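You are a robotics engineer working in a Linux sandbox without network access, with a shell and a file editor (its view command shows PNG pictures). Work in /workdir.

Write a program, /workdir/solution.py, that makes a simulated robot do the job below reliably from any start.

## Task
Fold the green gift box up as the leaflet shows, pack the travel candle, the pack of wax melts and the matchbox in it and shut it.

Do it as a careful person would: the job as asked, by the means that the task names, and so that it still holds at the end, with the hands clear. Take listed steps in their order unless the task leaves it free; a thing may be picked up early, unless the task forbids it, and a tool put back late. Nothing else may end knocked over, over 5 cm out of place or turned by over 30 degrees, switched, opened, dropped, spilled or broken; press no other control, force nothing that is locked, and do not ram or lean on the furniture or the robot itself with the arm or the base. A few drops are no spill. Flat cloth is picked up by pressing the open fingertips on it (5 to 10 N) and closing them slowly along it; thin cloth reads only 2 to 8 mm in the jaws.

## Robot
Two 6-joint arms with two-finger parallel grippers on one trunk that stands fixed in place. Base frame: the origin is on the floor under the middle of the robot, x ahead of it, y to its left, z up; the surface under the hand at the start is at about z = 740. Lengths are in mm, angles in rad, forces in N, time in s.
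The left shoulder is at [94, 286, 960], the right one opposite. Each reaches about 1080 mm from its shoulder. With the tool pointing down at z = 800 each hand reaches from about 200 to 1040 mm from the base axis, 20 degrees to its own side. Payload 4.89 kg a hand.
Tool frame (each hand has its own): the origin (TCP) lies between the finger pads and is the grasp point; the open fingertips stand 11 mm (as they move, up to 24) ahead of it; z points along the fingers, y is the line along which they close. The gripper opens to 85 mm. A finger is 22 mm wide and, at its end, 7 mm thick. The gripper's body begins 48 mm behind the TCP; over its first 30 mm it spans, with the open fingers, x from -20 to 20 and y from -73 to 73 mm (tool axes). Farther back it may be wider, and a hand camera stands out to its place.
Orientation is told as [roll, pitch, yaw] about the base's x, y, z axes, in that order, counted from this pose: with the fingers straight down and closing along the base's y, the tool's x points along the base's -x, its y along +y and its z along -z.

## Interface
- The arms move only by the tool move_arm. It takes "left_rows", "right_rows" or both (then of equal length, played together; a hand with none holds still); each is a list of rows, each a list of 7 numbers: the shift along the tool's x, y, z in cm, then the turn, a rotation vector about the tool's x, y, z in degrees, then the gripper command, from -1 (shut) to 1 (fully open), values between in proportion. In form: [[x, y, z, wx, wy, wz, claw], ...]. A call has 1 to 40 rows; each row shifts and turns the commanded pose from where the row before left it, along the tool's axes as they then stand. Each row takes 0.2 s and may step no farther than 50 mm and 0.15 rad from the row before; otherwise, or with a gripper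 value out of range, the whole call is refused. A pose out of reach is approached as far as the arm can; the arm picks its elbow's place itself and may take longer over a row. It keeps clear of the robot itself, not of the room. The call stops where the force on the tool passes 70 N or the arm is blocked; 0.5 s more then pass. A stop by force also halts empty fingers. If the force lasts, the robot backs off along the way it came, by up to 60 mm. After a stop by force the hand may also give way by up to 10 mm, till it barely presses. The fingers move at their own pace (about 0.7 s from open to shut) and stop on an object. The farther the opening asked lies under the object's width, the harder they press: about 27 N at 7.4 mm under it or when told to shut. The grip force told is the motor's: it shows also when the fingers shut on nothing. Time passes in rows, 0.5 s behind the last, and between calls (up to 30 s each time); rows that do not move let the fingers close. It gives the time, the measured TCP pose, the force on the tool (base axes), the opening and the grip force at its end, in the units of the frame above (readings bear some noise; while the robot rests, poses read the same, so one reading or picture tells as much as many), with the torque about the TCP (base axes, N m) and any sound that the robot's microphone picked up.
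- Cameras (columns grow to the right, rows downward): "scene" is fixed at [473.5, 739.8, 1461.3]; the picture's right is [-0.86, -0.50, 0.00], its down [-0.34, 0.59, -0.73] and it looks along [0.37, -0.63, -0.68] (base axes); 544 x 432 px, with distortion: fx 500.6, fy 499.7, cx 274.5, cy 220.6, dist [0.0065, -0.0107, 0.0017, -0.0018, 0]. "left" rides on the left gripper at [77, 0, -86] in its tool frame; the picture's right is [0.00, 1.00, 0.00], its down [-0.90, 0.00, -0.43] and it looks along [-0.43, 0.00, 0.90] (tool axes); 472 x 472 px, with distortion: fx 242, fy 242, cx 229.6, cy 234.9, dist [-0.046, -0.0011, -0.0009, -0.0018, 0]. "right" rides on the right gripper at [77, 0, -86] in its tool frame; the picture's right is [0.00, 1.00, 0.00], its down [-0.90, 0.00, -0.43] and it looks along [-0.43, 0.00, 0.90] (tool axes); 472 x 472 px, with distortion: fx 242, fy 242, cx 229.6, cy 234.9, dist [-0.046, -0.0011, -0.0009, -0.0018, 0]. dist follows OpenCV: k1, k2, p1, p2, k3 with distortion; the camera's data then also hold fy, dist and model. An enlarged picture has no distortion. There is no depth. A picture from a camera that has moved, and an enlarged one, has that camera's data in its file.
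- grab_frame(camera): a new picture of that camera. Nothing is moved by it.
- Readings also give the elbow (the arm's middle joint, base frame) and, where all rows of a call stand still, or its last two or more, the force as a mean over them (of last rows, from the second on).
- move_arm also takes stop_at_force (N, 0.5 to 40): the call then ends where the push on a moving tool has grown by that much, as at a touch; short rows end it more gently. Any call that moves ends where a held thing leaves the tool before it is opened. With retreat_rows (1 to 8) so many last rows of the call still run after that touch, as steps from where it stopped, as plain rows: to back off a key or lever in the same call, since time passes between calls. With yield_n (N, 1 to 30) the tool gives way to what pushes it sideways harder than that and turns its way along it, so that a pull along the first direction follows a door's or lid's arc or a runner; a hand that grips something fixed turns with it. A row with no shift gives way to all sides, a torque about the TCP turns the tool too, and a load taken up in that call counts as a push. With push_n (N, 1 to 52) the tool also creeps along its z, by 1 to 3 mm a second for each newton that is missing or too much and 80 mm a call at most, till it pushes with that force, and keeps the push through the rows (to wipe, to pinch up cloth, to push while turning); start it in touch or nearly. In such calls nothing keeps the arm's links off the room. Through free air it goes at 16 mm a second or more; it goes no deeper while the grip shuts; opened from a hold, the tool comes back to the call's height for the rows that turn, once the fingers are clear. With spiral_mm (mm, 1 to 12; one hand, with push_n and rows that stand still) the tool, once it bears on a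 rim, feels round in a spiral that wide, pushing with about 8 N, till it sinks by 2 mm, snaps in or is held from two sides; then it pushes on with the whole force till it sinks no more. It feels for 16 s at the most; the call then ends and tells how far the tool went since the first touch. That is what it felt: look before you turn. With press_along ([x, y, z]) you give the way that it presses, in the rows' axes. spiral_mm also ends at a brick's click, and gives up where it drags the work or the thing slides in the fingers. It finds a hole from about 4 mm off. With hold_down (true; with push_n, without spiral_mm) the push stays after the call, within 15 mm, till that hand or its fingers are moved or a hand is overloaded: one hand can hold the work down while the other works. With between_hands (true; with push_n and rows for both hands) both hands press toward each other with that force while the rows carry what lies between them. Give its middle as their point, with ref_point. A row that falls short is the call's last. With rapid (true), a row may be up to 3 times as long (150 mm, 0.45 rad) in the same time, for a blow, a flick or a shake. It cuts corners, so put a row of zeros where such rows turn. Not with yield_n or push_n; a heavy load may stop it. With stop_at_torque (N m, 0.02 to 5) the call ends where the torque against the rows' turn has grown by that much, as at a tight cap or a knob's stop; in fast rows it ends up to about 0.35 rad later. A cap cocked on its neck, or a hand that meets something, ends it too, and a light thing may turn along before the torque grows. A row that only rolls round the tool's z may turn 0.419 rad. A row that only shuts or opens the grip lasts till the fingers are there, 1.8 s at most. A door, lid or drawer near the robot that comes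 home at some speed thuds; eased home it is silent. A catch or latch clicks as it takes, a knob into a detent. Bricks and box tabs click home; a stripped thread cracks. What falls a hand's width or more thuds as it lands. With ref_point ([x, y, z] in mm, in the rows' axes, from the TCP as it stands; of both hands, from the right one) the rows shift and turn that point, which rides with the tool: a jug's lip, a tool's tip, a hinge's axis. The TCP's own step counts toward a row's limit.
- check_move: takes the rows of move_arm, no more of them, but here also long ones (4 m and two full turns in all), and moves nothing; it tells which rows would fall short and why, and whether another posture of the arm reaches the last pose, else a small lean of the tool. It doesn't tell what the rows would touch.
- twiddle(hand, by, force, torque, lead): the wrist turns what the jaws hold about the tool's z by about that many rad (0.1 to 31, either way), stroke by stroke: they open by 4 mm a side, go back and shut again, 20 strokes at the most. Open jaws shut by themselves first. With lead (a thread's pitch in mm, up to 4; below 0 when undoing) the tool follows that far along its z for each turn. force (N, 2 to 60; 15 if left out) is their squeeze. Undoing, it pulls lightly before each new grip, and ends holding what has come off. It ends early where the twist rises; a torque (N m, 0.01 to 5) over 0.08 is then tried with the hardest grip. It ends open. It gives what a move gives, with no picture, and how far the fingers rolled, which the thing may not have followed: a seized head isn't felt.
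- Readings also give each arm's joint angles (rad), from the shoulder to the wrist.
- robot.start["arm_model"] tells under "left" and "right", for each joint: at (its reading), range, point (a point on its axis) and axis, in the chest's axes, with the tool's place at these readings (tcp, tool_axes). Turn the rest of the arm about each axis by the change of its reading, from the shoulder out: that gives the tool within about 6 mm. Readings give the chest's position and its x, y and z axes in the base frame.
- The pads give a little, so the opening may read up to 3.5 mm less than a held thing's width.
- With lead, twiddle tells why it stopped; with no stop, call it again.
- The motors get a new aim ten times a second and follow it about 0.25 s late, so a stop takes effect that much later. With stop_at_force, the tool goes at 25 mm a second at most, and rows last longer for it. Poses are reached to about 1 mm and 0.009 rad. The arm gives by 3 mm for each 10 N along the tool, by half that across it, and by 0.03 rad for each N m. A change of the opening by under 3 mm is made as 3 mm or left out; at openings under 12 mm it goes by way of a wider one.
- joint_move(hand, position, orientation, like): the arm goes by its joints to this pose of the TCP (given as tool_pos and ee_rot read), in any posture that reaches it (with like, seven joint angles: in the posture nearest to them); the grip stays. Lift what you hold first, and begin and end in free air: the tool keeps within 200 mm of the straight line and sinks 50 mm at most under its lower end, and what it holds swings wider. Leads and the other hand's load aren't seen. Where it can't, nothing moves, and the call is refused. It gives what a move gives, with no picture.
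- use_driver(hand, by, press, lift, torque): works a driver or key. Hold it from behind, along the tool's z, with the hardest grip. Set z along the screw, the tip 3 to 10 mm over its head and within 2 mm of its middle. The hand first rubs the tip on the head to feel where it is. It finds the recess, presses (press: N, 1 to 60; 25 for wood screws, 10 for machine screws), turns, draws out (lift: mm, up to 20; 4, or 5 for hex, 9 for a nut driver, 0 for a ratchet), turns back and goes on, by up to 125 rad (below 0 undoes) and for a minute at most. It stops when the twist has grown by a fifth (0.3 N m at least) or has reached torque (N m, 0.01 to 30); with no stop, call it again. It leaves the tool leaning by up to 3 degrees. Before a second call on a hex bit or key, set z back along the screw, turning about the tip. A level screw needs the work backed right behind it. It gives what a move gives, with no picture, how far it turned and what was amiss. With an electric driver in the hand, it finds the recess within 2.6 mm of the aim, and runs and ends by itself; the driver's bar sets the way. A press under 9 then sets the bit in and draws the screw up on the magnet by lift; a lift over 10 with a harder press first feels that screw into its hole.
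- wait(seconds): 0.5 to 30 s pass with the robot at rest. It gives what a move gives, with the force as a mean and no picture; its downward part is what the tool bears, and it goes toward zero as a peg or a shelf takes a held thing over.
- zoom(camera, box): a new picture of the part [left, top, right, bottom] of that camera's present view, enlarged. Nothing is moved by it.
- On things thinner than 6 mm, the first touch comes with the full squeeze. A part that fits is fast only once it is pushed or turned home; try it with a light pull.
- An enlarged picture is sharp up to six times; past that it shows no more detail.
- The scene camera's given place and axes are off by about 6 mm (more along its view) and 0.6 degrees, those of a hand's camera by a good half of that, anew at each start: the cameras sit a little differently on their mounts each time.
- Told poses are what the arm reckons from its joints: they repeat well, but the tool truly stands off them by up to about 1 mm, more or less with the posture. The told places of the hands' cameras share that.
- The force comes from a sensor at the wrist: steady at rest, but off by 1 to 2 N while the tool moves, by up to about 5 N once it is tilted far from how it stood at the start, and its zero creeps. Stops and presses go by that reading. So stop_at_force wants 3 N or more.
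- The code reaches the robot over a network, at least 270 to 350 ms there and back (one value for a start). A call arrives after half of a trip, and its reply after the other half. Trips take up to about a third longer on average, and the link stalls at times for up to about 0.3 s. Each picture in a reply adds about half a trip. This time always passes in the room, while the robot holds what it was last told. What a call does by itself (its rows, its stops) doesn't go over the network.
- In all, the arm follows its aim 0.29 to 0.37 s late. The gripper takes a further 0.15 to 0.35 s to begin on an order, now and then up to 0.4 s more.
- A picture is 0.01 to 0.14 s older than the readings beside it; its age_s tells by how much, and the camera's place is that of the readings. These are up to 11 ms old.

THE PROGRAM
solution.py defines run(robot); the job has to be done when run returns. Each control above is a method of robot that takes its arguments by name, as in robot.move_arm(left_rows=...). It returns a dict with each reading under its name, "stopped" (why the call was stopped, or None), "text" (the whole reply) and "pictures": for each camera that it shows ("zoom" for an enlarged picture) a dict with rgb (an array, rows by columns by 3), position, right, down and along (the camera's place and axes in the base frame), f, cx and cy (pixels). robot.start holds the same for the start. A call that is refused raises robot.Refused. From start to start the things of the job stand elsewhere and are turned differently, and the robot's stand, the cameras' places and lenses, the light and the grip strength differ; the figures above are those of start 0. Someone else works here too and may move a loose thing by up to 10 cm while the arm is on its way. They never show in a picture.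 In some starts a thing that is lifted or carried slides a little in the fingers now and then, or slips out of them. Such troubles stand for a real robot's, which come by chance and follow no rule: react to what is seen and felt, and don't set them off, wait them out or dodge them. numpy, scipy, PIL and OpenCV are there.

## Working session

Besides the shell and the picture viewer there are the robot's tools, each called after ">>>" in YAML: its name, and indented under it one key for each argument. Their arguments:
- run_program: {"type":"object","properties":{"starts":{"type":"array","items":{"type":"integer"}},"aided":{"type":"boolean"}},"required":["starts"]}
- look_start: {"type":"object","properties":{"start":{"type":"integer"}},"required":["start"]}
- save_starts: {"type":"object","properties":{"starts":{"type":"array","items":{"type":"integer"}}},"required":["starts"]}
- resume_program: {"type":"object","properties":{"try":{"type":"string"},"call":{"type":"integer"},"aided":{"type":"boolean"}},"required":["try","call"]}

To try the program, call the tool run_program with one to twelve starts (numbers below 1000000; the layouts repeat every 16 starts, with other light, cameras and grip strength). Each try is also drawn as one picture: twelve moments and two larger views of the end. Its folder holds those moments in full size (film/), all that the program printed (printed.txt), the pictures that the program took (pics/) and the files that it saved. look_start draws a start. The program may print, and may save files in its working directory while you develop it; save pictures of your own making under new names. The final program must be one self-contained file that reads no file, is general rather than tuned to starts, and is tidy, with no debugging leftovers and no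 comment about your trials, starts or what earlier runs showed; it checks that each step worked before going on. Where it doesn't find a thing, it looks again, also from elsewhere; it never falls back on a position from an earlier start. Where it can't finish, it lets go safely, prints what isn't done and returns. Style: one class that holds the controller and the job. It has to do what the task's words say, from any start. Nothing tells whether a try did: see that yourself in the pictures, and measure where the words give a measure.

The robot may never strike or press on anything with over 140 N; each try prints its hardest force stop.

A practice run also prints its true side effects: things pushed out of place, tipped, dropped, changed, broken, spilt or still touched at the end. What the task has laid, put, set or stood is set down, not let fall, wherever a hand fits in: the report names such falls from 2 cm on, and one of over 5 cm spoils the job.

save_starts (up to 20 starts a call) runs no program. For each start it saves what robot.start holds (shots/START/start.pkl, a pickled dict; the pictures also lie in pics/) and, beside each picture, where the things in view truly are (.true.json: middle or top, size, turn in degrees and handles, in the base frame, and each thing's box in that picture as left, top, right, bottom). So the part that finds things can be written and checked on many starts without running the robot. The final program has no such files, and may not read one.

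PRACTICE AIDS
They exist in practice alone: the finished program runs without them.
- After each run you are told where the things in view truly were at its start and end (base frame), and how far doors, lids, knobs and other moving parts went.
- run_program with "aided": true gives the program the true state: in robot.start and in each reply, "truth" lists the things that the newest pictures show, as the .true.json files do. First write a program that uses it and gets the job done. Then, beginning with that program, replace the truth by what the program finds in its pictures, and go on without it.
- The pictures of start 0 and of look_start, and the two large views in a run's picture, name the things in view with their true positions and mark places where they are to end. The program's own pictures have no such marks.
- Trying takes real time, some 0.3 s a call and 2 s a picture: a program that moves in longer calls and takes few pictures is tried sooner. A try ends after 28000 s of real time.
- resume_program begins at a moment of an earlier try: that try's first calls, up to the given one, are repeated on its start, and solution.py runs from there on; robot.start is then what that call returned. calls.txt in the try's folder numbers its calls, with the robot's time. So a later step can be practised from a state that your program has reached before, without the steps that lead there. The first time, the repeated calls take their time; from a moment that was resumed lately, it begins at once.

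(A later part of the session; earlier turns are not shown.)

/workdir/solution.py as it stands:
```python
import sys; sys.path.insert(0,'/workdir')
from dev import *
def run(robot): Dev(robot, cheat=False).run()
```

>>> run_program:
  starts: [408,405,404,301,421,430]
  aided: true

```text
start 408: the program ran to its end; ended at 973 s after 333 calls; force stops 0; side effects: none; picture: runs/063_start408/film.png
truly, at the start (base frame, mm): green gift box middle [754.0, 198.0, 741.0], turned -150.0 degrees; travel candle middle [1022.0, 209.0, 753.0], turned -24.0 degrees; green gift box inside top [756.0, 195.0, 742.0], turned -150.0 degrees; pack of wax melts middle [800.0, -167.0, 749.0], turned -13.0 degrees; matchbox middle [623.0, -9.0, 748.0], turned 17.0 degrees; green gift box front wall middle [712.0, 270.0, 741.0], turned to 0.0 degrees (shut 90.0, open 0.0); green gift box right front ear middle [616.0, 213.0, 741.0], turned to -0.0 degrees (shut 90.0, open 0.0); green gift box right outer wall middle [649.0, 138.0, 741.0], turned to -0.0 degrees (shut 90.0, open 0.0); green gift box left front ear middle [809.0, 325.0, 741.0], turned to -0.0 degrees (shut 90.0, open 0.0); green gift box right wall top middle [621.0, 121.0, 741.0], turned to 0.0 degrees (shut 90.0, open 0.0); green gift box right inner wall middle [594.0, 105.0, 741.0], turned to 0.0 degrees (shut 90.0, open 0.0); green gift box left outer wall middle [858.0, 259.0, 741.0], turned to -0.0 degrees (shut 90.0, open 0.0); green gift box right back ear middle [698.0, 71.0, 741.0], turned to 0.0 degrees (shut 90.0, open 0.0); green gift box right lid wing middle [747.0, 1.0, 741.0], turned to 0.0 degrees (shut 90.0, open 0.0); green gift box back wall middle [796.0, 126.0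, 741.0], turned to -0.0 degrees (shut 90.0, open 0.0); green gift box left wall top middle [886.0, 275.0, 741.0], turned to 0.0 degrees (shut 90.0, open 0.0)
truly, at the end (base frame, mm): green gift box middle [698.0, 169.0, 741.0], turned -100.0 degrees; travel candle middle [704.0, 121.0, 755.0], turned -42.0 degrees; green gift box inside top [702.0, 168.0, 742.0], turned -100.0 degrees; pack of wax melts middle [716.0, 218.0, 751.0], turned -18.0 degrees; matchbox middle [687.0, 177.0, 750.0], turned 170.0 degrees; green gift box left wall top middle [714.0, 256.0, 801.0], turned to 88.9 degrees (shut 90.0, open 0.0); green gift box left lid wing middle [713.0, 249.0, 777.0], turned to 92.4 degrees (shut 90.0, open 0.0); green gift box left outer wall middle [715.0, 258.0, 771.0], turned to 89.6 degrees (shut 90.0, open 0.0); green gift box left inner wall middle [714.0, 254.0, 772.0], turned to 91.2 degrees (shut 90.0, open 0.0); green gift box left back ear middle [743.0, 251.0, 769.0], turned to 89.5 degrees (shut 90.0, open 0.0); green gift box left front ear middle [684.0, 261.0, 770.0], turned to 89.5 degrees (shut 90.0, open 0.0); green gift box lid middle [698.0, 169.0, 799.0], turned to 91.0 degrees (shut 90.0, open 0.0); green gift box right wall top middle [683.0, 82.0, 801.0], turned to 88.4 degrees (shut 90.0, open 0.0); green gift box right front ear middle [653.0, 87.0, 770.0], turned to 89.7 degrees (shut 90.0, open 0.0); green gift box back wall middle [750.0, 159.0, 771.0], turned to 91.1 degrees (shut 90.0, open 0.0); green gift box right outer wall middle [682.0, 79.0, 771.0], turned to 89.6 degrees (shut 90.0, open 0.0)
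truly, parts that move: green gift box front wall turns from 90 (shut) to 0 (open) degrees: 0 at the start, -15.8 to 141.4 on the way, 89.3 at the end; green gift box right front ear turns from 90 (shut) to 0 (open) degrees: -0 at the start, -4.3 to 155.3 on the way, 89.7 at the end; green gift box right outer wall turns from 90 (shut) to 0 (open) degrees: -0 at the start, -0.4 to 90.4 on the way, 89.6 at the end; green gift box left front ear turns from 90 (shut) to 0 (open) degrees: -0 at the start, -1.3 to 155.2 on the way, 89.5 at the end; green gift box right wall top turns from 90 (shut) to 0 (open) degrees: 0 at the start, 0 to 102.4 on the way, 88.4 at the end; green gift box right inner wall turns from 90 (shut) to 0 (open) degrees: 0 at the start, 0 to 104.1 on the way, 91.9 at the end; green gift box left outer wall turns from 90 (shut) to 0 (open) degrees: -0 at the start, -0.2 to 90.5 on the way, 89.6 at the end; green gift box right back ear turns from 90 (shut) to 0 (open) degrees: 0 at the start, -0.1 to 162.1 on the way, 89.8 at the end
The matchbox has slipped from the right hand.
The box is folded, packed and shut.

start 405: the program ran to its end; ended at 883 s after 316 calls; force stops 0; side effects: none; picture: runs/063_start405/film.png
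truly, at the start (base frame, mm): green gift box middle [749.0, 281.0, 741.0], turned -94.0 degrees; travel candle middle [907.0, 508.0, 753.0], turned 93.0 degrees; green gift box inside top [753.0, 280.0, 742.0], turned -94.0 degrees; pack of wax melts middle [716.0, -69.0, 749.0], turned -159.0 degrees; matchbox middle [705.0, -183.0, 748.0], turned 72.0 degrees; green gift box left front ear middle [675.0, 398.0, 741.0], turned to -0.0 degrees (shut 90.0, open 0.0); green gift box left outer wall middle [757.0, 401.0, 741.0], turned to -0.0 degrees (shut 90.0, open 0.0); green gift box left wall top middle [759.0, 434.0, 741.0], turned to 0.0 degrees (shut 90.0, open 0.0); green gift box left inner wall middle [761.0, 465.0, 741.0], turned to 0.0 degrees (shut 90.0, open 0.0); green gift box front wall middle [666.0, 286.0, 741.0], turned to 0.0 degrees (shut 90.0, open 0.0); green gift box left back ear middle [838.0, 387.0, 741.0], turned to 0.0 degrees (shut 90.0, open 0.0); green gift box back wall middle [832.0, 275.0, 741.0], turned to -0.0 degrees (shut 90.0, open 0.0); green gift box right inner wall middle [736.0, 96.0, 741.0], turned to 0.0 degrees (shut 90.0, open 0.0); green gift box right front ear middle [660.0, 175.0, 741.0], turned to -0.0 degrees (shut 90.0, open 0.0); green gift box left lid wing middle [923.0, 374.0, 741.0], turned to 0.0 degrees (shut 90.0, open 0.0); green gift box right wall top middle [739.0, 128.0, 741.0], turned to 0.0 degrees (shut 90.0, open 0.0)
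truly, at the end (base frame, mm): green gift box middle [693.0, 216.0, 741.0], turned -90.0 degrees; travel candle middle [710.0, 171.0, 755.0], turned 93.0 degrees; green gift box inside top [697.0, 216.0, 742.0], turned -90.0 degrees; green gift box right wall top middle [693.0, 128.0, 801.0], turned to 88.6 degrees (shut 90.0, open 0.0); green gift box right front ear middle [663.0, 128.0, 770.0], turned to 89.6 degrees (shut 90.0, open 0.0); green gift box right outer wall middle [693.0, 125.0, 771.0], turned to 89.6 degrees (shut 90.0, open 0.0); green gift box right lid wing middle [693.0, 134.0, 777.0], turned to 91.0 degrees (shut 90.0, open 0.0); green gift box right inner wall middle [693.0, 130.0, 772.0], turned to 91.7 degrees (shut 90.0, open 0.0); green gift box right back ear middle [723.0, 128.0, 769.0], turned to 89.6 degrees (shut 90.0, open 0.0); green gift box lid middle [693.0, 216.0, 799.0], turned to 91.0 degrees (shut 90.0, open 0.0); green gift box front wall middle [639.0, 216.0, 771.0], turned to 89.3 degrees (shut 90.0, open 0.0); green gift box tuck flap middle [641.0, 216.0, 770.0], turned to 88.6 degrees (shut 90.0, open 0.0); green gift box back wall middle [746.0, 217.0, 771.0], turned to 91.1 degrees (shut 90.0, open 0.0); green gift box left wall top middle [693.0, 305.0, 801.0], turned to 88.8 degrees (shut 90.0, open 0.0); green gift box left outer wall middle [693.0, 307.0, 771.0], turned to 89.6 degrees (shut 90.0, open 0.0); green gift box left back ear middle [722.0, 305.0, 769.0], turned to 89.5 degrees (shut 90.0, open 0.0)
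truly, parts that move: green gift box left front ear turns from 90 (shut) to 0 (open) degrees: -0 at the start, -1.3 to 156.3 on the way, 89.5 at the end; green gift box left outer wall turns from 90 (shut) to 0 (open) degrees: -0 at the start, -0.5 to 90.7 on the way, 89.6 at the end; green gift box left wall top turns from 90 (shut) to 0 (open) degrees: 0 at the start, 0 to 95.3 on the way, 88.8 at the end; green gift box left inner wall turns from 90 (shut) to 0 (open) degrees: 0 at the start, 0 to 106.1 on the way, 91.3 at the end; green gift box front wall turns from 90 (shut) to 0 (open) degrees: 0 at the start, -15.9 to 140.8 on the way, 89.3 at the end; green gift box left back ear turns from 90 (shut) to 0 (open) degrees: 0 at the start, 0 to 163 on the way, 89.5 at the end; green gift box back wall turns from 90 (shut) to 0 (open) degrees: -0 at the start, -1.7 to 138.1 on the way, 91.1 at the end; green gift box right inner wall turns from 90 (shut) to 0 (open) degrees: 0 at the start, 0 to 96.2 on the way, 91.7 at the end
The box is folded, packed and shut.

start 404: the program ran to its end; ended at 947 s after 337 calls; force stops 0; side effects: none; picture: runs/063_start404/film.png
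truly, at the start (base frame, mm): green gift box middle [759.0, 210.0, 741.0], turned -83.0 degrees; travel candle middle [677.0, 501.0, 753.0], turned 105.0 degrees; green gift box inside top [763.0, 210.0, 742.0], turned -83.0 degrees; pack of wax melts middle [948.0, -70.0, 749.0], turned 45.0 degrees; matchbox middle [711.0, -110.0, 748.0], turned 26.0 degrees; green gift box right front ear middle [691.0, 89.0, 741.0], turned to -0.0 degrees (shut 90.0, open 0.0); green gift box left front ear middle [664.0, 311.0, 741.0], turned to -0.0 degrees (shut 90.0, open 0.0); green gift box right inner wall middle [781.0, 26.0, 741.0], turned to 0.0 degrees (shut 90.0, open 0.0); green gift box front wall middle [676.0, 200.0, 741.0], turned to 0.0 degrees (shut 90.0, open 0.0); green gift box right wall top middle [778.0, 58.0, 741.0], turned to 0.0 degrees (shut 90.0, open 0.0); green gift box right outer wall middle [774.0, 90.0, 741.0], turned to -0.0 degrees (shut 90.0, open 0.0); green gift box left outer wall middle [744.0, 330.0, 741.0], turned to -0.0 degrees (shut 90.0, open 0.0); green gift box left wall top middle [740.0, 362.0, 741.0], turned to 0.0 degrees (shut 90.0, open 0.0); green gift box left inner wall middle [736.0, 393.0, 741.0], turned to 0.0 degrees (shut 90.0, open 0.0)
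truly, at the end (base frame, mm): green gift box middle [704.0, 211.0, 741.0], turned -90.0 degrees; travel candle middle [719.0, 161.0, 755.0], turned 74.0 degrees; green gift box inside top [708.0, 211.0, 742.0], turned -90.0 degrees; pack of wax melts middle [705.0, 263.0, 751.0], turned 12.0 degrees; matchbox middle [724.0, 220.0, 750.0], turned 0.0 degrees; green gift box right wall top middle [704.0, 122.0, 801.0], turned to 87.5 degrees (shut 90.0, open 0.0); green gift box right front ear middle [674.0, 123.0, 770.0], turned to 89.7 degrees (shut 90.0, open 0.0); green gift box right outer wall middle [704.0, 120.0, 771.0], turned to 89.6 degrees (shut 90.0, open 0.0); green gift box right lid wing middle [704.0, 129.0, 777.0], turned to 90.6 degrees (shut 90.0, open 0.0); green gift box right inner wall middle [704.0, 125.0, 772.0], turned to 92.7 degrees (shut 90.0, open 0.0); green gift box right back ear middle [733.0, 123.0, 769.0], turned to 89.7 degrees (shut 90.0, open 0.0); green gift box lid middle [704.0, 211.0, 799.0], turned to 91.0 degrees (shut 90.0, open 0.0); green gift box front wall middle [650.0, 211.0, 771.0], turned to 89.3 degrees (shut 90.0, open 0.0); green gift box tuck flap middle [652.0, 211.0, 770.0], turned to 88.6 degrees (shut 90.0, open 0.0); green gift box back wall middle [757.0, 211.0, 771.0], turned to 91.1 degrees (shut 90.0, open 0.0); green gift box left wall top middle [704.0, 300.0, 801.0], turned to 89.1 degrees (shut 90.0, open 0.0)
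truly, parts that move: green gift box right front ear turns from 90 (shut) to 0 (open) degrees: -0 at the start, -4.3 to 155.4 on the way, 89.7 at the end; green gift box left front ear turns from 90 (shut) to 0 (open) degrees: -0 at the start, -1.3 to 154.8 on the way, 89.5 at the end; green gift box right inner wall turns from 90 (shut) to 0 (open) degrees: 0 at the start, 0 to 94.4 on the way, 92.7 at the end; green gift box front wall turns from 90 (shut) to 0 (open) degrees: 0 at the start, -16.3 to 141.5 on the way, 89.3 at the end; green gift box right wall top turns from 90 (shut) to 0 (open) degrees: 0 at the start, 0 to 102.3 on the way, 87.5 at the end; green gift box right outer wall turns from 90 (shut) to 0 (open) degrees: -0 at the start, -0.5 to 90.6 on the way, 89.6 at the end; green gift box left outer wall turns from 90 (shut) to 0 (open) degrees: -0 at the start, -0.5 to 90.5 on the way, 89.6 at the end; green gift box left wall top turns from 90 (shut) to 0 (open) degrees: 0 at the start, 0 to 103.1 on the way, 89.1 at the end
The box is folded, packed and shut.

start 301: the program ran to its end; ended at 987 s after 344 calls; force stops 0; side effects: none; picture: runs/063_start301/film.png
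truly, at the start (base frame, mm): green gift box middle [639.0, -489.0, 741.0], turned -83.0 degrees; travel candle middle [901.0, -233.0, 753.0], turned 76.0 degrees; green gift box inside top [643.0, -489.0, 742.0], turned -83.0 degrees; pack of wax melts middle [407.0, -792.0, 749.0], turned -95.0 degrees; matchbox middle [459.0, -533.0, 748.0], turned 36.0 degrees; green gift box front wall middle [556.0, -499.0, 741.0], turned to 0.0 degrees (shut 90.0, open 0.0); green gift box left front ear middle [544.0, -388.0, 741.0], turned to -0.0 degrees (shut 90.0, open 0.0); green gift box right front ear middle [570.0, -610.0, 741.0], turned to -0.0 degrees (shut 90.0, open 0.0); green gift box left inner wall middle [617.0, -306.0, 741.0], turned to 0.0 degrees (shut 90.0, open 0.0); green gift box left outer wall middle [625.0, -369.0, 741.0], turned to -0.0 degrees (shut 90.0, open 0.0); green gift box left wall top middle [621.0, -337.0, 741.0], turned to 0.0 degrees (shut 90.0, open 0.0); green gift box right outer wall middle [653.0, -610.0, 741.0], turned to -0.0 degrees (shut 90.0, open 0.0); green gift box right wall top middle [657.0, -642.0, 741.0], turned to 0.0 degrees (shut 90.0, open 0.0); green gift box back wall middle [722.0, -480.0, 741.0], turned to -0.0 degrees (shut 90.0, open 0.0)
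truly, at the end (base frame, mm): green gift box middle [603.0, -363.0, 741.0], turned -101.0 degrees; travel candle middle [611.0, -412.0, 755.0], turned -114.0 degrees; green gift box inside top [607.0, -364.0, 742.0], turned -101.0 degrees; green gift box left wall top middle [620.0, -276.0, 801.0], turned to 88.6 degrees (shut 90.0, open 0.0); green gift box left outer wall middle [620.0, -274.0, 771.0], turned to 89.6 degrees (shut 90.0, open 0.0); green gift box left front ear middle [590.0, -271.0, 770.0], turned to 89.7 degrees (shut 90.0, open 0.0); green gift box left lid wing middle [618.0, -283.0, 777.0], turned to 91.2 degrees (shut 90.0, open 0.0); green gift box left inner wall middle [619.0, -279.0, 772.0], turned to 91.7 degrees (shut 90.0, open 0.0); green gift box left back ear middle [649.0, -282.0, 769.0], turned to 89.7 degrees (shut 90.0, open 0.0); green gift box lid middle [603.0, -363.0, 799.0], turned to 91.0 degrees (shut 90.0, open 0.0); green gift box front wall middle [551.0, -354.0, 771.0], turned to 89.3 degrees (shut 90.0, open 0.0); green gift box tuck flap middle [553.0, -354.0, 770.0], turned to 88.6 degrees (shut 90.0, open 0.0); green gift box back wall middle [656.0, -373.0, 771.0], turned to 91.1 degrees (shut 90.0, open 0.0); green gift box right wall top middle [587.0, -451.0, 801.0], turned to 88.9 degrees (shut 90.0, open 0.0); leaflet middle [804.0, -837.0, 873.0], turned -133.0 degrees; green gift box right outer wall middle [587.0, -453.0, 771.0], turned to 89.6 degrees (shut 90.0, open 0.0)
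truly, parts that move: green gift box front wall turns from 90 (shut) to 0 (open) degrees: 0 at the start, -16.3 to 141.8 on the way, 89.3 at the end; green gift box left front ear turns from 90 (shut) to 0 (open) degrees: -0 at the start, -1.3 to 154.6 on the way, 89.7 at the end; green gift box right front ear turns from 90 (shut) to 0 (open) degrees: -0 at the start, -4.6 to 154.9 on the way, 89.5 at the end; green gift box left inner wall turns from 90 (shut) to 0 (open) degrees: 0 at the start, 0 to 104.1 on the way, 91.7 at the end; green gift box left outer wall turns from 90 (shut) to 0 (open) degrees: -0 at the start, -0 to 90.5 on the way, 89.6 at the end; green gift box left wall top turns from 90 (shut) to 0 (open) degrees: 0 at the start, 0 to 99.5 on the way, 88.6 at the end; green gift box right outer wall turns from 90 (shut) to 0 (open) degrees: -0 at the start, -0.3 to 90.4 on the way, 89.6 at the end; green gift box right wall top turns from 90 (shut) to 0 (open) degrees: 0 at the start, 0 to 102.2 on the way, 88.9 at the end
The box is folded, packed and shut.

start 421: the program ran to its end; ended at 900 s after 317 calls; force stops 0; side effects: none; picture: runs/063_start421/film.png
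truly, at the start (base frame, mm): green gift box middle [749.0, 281.0, 741.0], turned -94.0 degrees; travel candle middle [907.0, 508.0, 753.0], turned 93.0 degrees; green gift box inside top [753.0, 280.0, 742.0], turned -94.0 degrees; pack of wax melts middle [716.0, -69.0, 749.0], turned -159.0 degrees; matchbox middle [705.0, -183.0, 748.0], turned 72.0 degrees; green gift box front wall middle [666.0, 286.0, 741.0], turned to 0.0 degrees (shut 90.0, open 0.0); green gift box left front ear middle [675.0, 398.0, 741.0], turned to -0.0 degrees (shut 90.0, open 0.0); green gift box right inner wall middle [736.0, 96.0, 741.0], turned to 0.0 degrees (shut 90.0, open 0.0); green gift box right front ear middle [660.0, 175.0, 741.0], turned to -0.0 degrees (shut 90.0, open 0.0); green gift box right wall top middle [739.0, 128.0, 741.0], turned to 0.0 degrees (shut 90.0, open 0.0); green gift box right outer wall middle [741.0, 160.0, 741.0], turned to -0.0 degrees (shut 90.0, open 0.0); green gift box left outer wall middle [757.0, 401.0, 741.0], turned to -0.0 degrees (shut 90.0, open 0.0); green gift box left wall top middle [759.0, 434.0, 741.0], turned to 0.0 degrees (shut 90.0, open 0.0); green gift box left inner wall middle [761.0, 465.0, 741.0], turned to 0.0 degrees (shut 90.0, open 0.0); green gift box right back ear middle [823.0, 164.0, 741.0], turned to 0.0 degrees (shut 90.0, open 0.0); green gift box back wall middle [832.0, 275.0, 741.0], turned to -0.0 degrees (shut 90.0, open 0.0)
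truly, at the end (base frame, mm): green gift box middle [694.0, 219.0, 741.0], turned -92.0 degrees; travel candle middle [709.0, 172.0, 755.0], turned 88.0 degrees; green gift box inside top [698.0, 219.0, 742.0], turned -92.0 degrees; pack of wax melts middle [702.0, 271.0, 751.0], turned 176.0 degrees; matchbox middle [677.0, 222.0, 750.0], turned 177.0 degrees; green gift box right wall top middle [691.0, 130.0, 801.0], turned to 88.5 degrees (shut 90.0, open 0.0); green gift box right front ear middle [661.0, 131.0, 770.0], turned to 89.8 degrees (shut 90.0, open 0.0); green gift box right outer wall middle [691.0, 128.0, 771.0], turned to 89.6 degrees (shut 90.0, open 0.0); green gift box right lid wing middle [691.0, 137.0, 777.0], turned to 90.7 degrees (shut 90.0, open 0.0); green gift box right inner wall middle [691.0, 133.0, 772.0], turned to 91.8 degrees (shut 90.0, open 0.0); green gift box right back ear middle [721.0, 130.0, 769.0], turned to 89.8 degrees (shut 90.0, open 0.0); green gift box lid middle [694.0, 219.0, 799.0], turned to 91.2 degrees (shut 90.0, open 0.0); green gift box front wall middle [640.0, 221.0, 771.0], turned to 89.4 degrees (shut 90.0, open 0.0); green gift box tuck flap middle [642.0, 221.0, 770.0], turned to 88.4 degrees (shut 90.0, open 0.0); green gift box back wall middle [747.0, 217.0, 771.0], turned to 91.0 degrees (shut 90.0, open 0.0); green gift box left wall top middle [697.0, 308.0, 801.0], turned to 89.0 degrees (shut 90.0, open 0.0)
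truly, parts that move: green gift box front wall turns from 90 (shut) to 0 (open) degrees: 0 at the start, -16 to 141.6 on the way, 89.4 at the end; green gift box left front ear turns from 90 (shut) to 0 (open) degrees: -0 at the start, -1.3 to 156.1 on the way, 89.5 at the end; green gift box right inner wall turns from 90 (shut) to 0 (open) degrees: 0 at the start, 0 to 105.9 on the way, 91.8 at the end; green gift box right front ear turns from 90 (shut) to 0 (open) degrees: -0 at the start, -4.4 to 155.9 on the way, 89.8 at the end; green gift box right wall top turns from 90 (shut) to 0 (open) degrees: 0 at the start, 0 to 102.5 on the way, 88.5 at the end; green gift box right outer wall turns from 90 (shut) to 0 (open) degrees: -0 at the start, -0.5 to 90.5 on the way, 89.6 at the end; green gift box left outer wall turns from 90 (shut) to 0 (open) degrees: -0 at the start, -1.3 to 90.6 on the way, 89.6 at the end; green gift box left wall top turns from 90 (shut) to 0 (open) degrees: 0 at the start, 0 to 97.2 on the way, 89 at the end
The box is folded, packed and shut.

start 430: the program ran to its end; ended at 1010 s after 358 calls; force stops 0; side effects: none; picture: runs/063_start430/film.png
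truly, at the start (base frame, mm): green gift box middle [760.0, -353.0, 741.0], turned -86.0 degrees; travel candle middle [986.0, -86.0, 753.0], turned -27.0 degrees; green gift box inside top [764.0, -353.0, 742.0], turned -86.0 degrees; pack of wax melts middle [638.0, -646.0, 749.0], turned -127.0 degrees; matchbox middle [565.0, -361.0, 748.0], turned 120.0 degrees; green gift box right front ear middle [686.0, -470.0, 741.0], turned to -0.0 degrees (shut 90.0, open 0.0); green gift box right inner wall middle [773.0, -538.0, 741.0], turned to 0.0 degrees (shut 90.0, open 0.0); green gift box right wall top middle [770.0, -506.0, 741.0], turned to 0.0 degrees (shut 90.0, open 0.0); green gift box right outer wall middle [768.0, -474.0, 741.0], turned to -0.0 degrees (shut 90.0, open 0.0); green gift box front wall middle [677.0, -359.0, 741.0], turned to 0.0 degrees (shut 90.0, open 0.0); green gift box left inner wall middle [747.0, -168.0, 741.0], turned to 0.0 degrees (shut 90.0, open 0.0); green gift box left front ear middle [670.0, -247.0, 741.0], turned to -0.0 degrees (shut 90.0, open 0.0); green gift box left wall top middle [749.0, -200.0, 741.0], turned to 0.0 degrees (shut 90.0, open 0.0); green gift box right back ear middle [849.0, -459.0, 741.0], turned to 0.0 degrees (shut 90.0, open 0.0); green gift box left outer wall middle [751.0, -232.0, 741.0], turned to -0.0 degrees (shut 90.0, open 0.0); leaflet middle [944.0, -643.0, 873.0], turned -140.0 degrees
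truly, at the end (base frame, mm): green gift box middle [570.0, -393.0, 741.0], turned -100.0 degrees; travel candle middle [577.0, -440.0, 755.0], turned -41.0 degrees; green gift box inside top [574.0, -394.0, 742.0], turned -100.0 degrees; matchbox middle [556.0, -384.0, 750.0], turned 170.0 degrees; green gift box left wall top middle [585.0, -305.0, 801.0], turned to 88.9 degrees (shut 90.0, open 0.0); green gift box left outer wall middle [586.0, -303.0, 771.0], turned to 89.6 degrees (shut 90.0, open 0.0); green gift box left lid wing middle [584.0, -312.0, 777.0], turned to 89.9 degrees (shut 90.0, open 0.0); green gift box left inner wall middle [585.0, -308.0, 772.0], turned to 91.4 degrees (shut 90.0, open 0.0); green gift box left front ear middle [555.0, -300.0, 770.0], turned to 89.8 degrees (shut 90.0, open 0.0); green gift box left back ear middle [614.0, -311.0, 769.0], turned to 89.8 degrees (shut 90.0, open 0.0); green gift box lid middle [570.0, -393.0, 799.0], turned to 91.1 degrees (shut 90.0, open 0.0); green gift box front wall middle [517.0, -384.0, 771.0], turned to 89.4 degrees (shut 90.0, open 0.0); green gift box tuck flap middle [519.0, -384.0, 770.0], turned to 88.4 degrees (shut 90.0, open 0.0); green gift box back wall middle [622.0, -402.0, 771.0], turned to 91.0 degrees (shut 90.0, open 0.0); green gift box right wall top middle [555.0, -480.0, 801.0], turned to 88.8 degrees (shut 90.0, open 0.0); green gift box right outer wall middle [554.0, -483.0, 771.0], turned to 89.6 degrees (shut 90.0, open 0.0)
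truly, parts that move: green gift box right front ear turns from 90 (shut) to 0 (open) degrees: -0 at the start, -4.9 to 157.8 on the way, 89.5 at the end; green gift box right inner wall turns from 90 (shut) to 0 (open) degrees: 0 at the start, 0 to 106.5 on the way, 91.3 at the end; green gift box right wall top turns from 90 (shut) to 0 (open) degrees: 0 at the start, 0 to 101.9 on the way, 88.8 at the end; green gift box right outer wall turns from 90 (shut) to 0 (open) degrees: -0 at the start, -0.5 to 90.5 on the way, 89.6 at the end; green gift box front wall turns from 90 (shut) to 0 (open) degrees: 0 at the start, -16.1 to 142.1 on the way, 89.4 at the end; green gift box left inner wall turns from 90 (shut) to 0 (open) degrees: 0 at the start, 0 to 106.4 on the way, 91.4 at the end; green gift box left front ear turns from 90 (shut) to 0 (open) degrees: -0 at the start, -1.3 to 154 on the way, 89.8 at the end; green gift box left wall top turns from 90 (shut) to 0 (open) degrees: 0 at the start, 0 to 102 on the way, 88.9 at the end
The box is folded, packed and shut.
```

```bash
cd /workdir && ./build && cp job.py solution.py && wc -l job.py && ./sm 063 | head -150
```

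```text
1920 job.py
--- 063_start301: The box is folded, packed and shut. 
    in hand [-4.1  0.   0.7] tilt 0
0:0 1:7 2:91 3:121 4:152 5:221 6:238 7:291 8:315 9:326 
--- 063_start404: The box is folded, packed and shut. 
   spot[8] False candle [ 6.6 -3.6] melts [1.8 4.8] -0 matchbox [ 2.7 -6. ] 0
0:0 1:7 2:62 3:92 4:123 5:194 6:207 7:283 8:308 9:319 
--- 063_start405: The box is folded, packed and shut. 
   spot[8] False candle [-0.6  1.5] melts [-4.5 -0.5] 0 matchbox [-3.  2.] -0
0:0 1:7 2:62 3:91 4:122 5:190 6:206 7:262 8:286 9:297 
--- 063_start408: The matchbox has slipped from the right hand. The box is folded, packed and shut. 
   fit[7] 2v q=0.66 err -2.9,-4.1,-0.1
   spot[8] False candle [2.2 4.5] melts [ 6.6 -5.4] 1 matchbox [ 0.2 14.8] 1
    in hand [ 4.6 -0.1 -0.1] tilt 0
    in hand [-0.8  4.8  0. ] tilt 0
[26] travel<put_aside R STOP in row 5 (right hand): the held thing left the tool; t matchbox@625,-8,748,19,0
    in hand [  7.7  18.1 -86.4] tilt 0
    in hand [-0.2  4.4  0.6] tilt 0
    in hand [-0.1  0.3 -3.7] tilt 0
0:0 1:7 2:83 3:112 4:143 5:211 6:227 7:281 8:305 9:316 
--- 063_start421: The box is folded, packed and shut. 
   spot[8] False candle [-5.2 -4. ] melts [-2.1  0.9] -0 matchbox [-1.2  3. ] -0
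0:0 1:7 2:61 3:91 4:122 5:192 6:208 7:264 8:288 9:299 
--- 063_start430: The box is folded, packed and shut. 
   fit[7] 2v q=0.51 err 2.6,-2.8,-0.2
    in hand [3.6 0.1 0.2] tilt 0
0:0 1:7 2:97 3:127 4:158 5:224 6:240 7:305 8:329 9:340 
```

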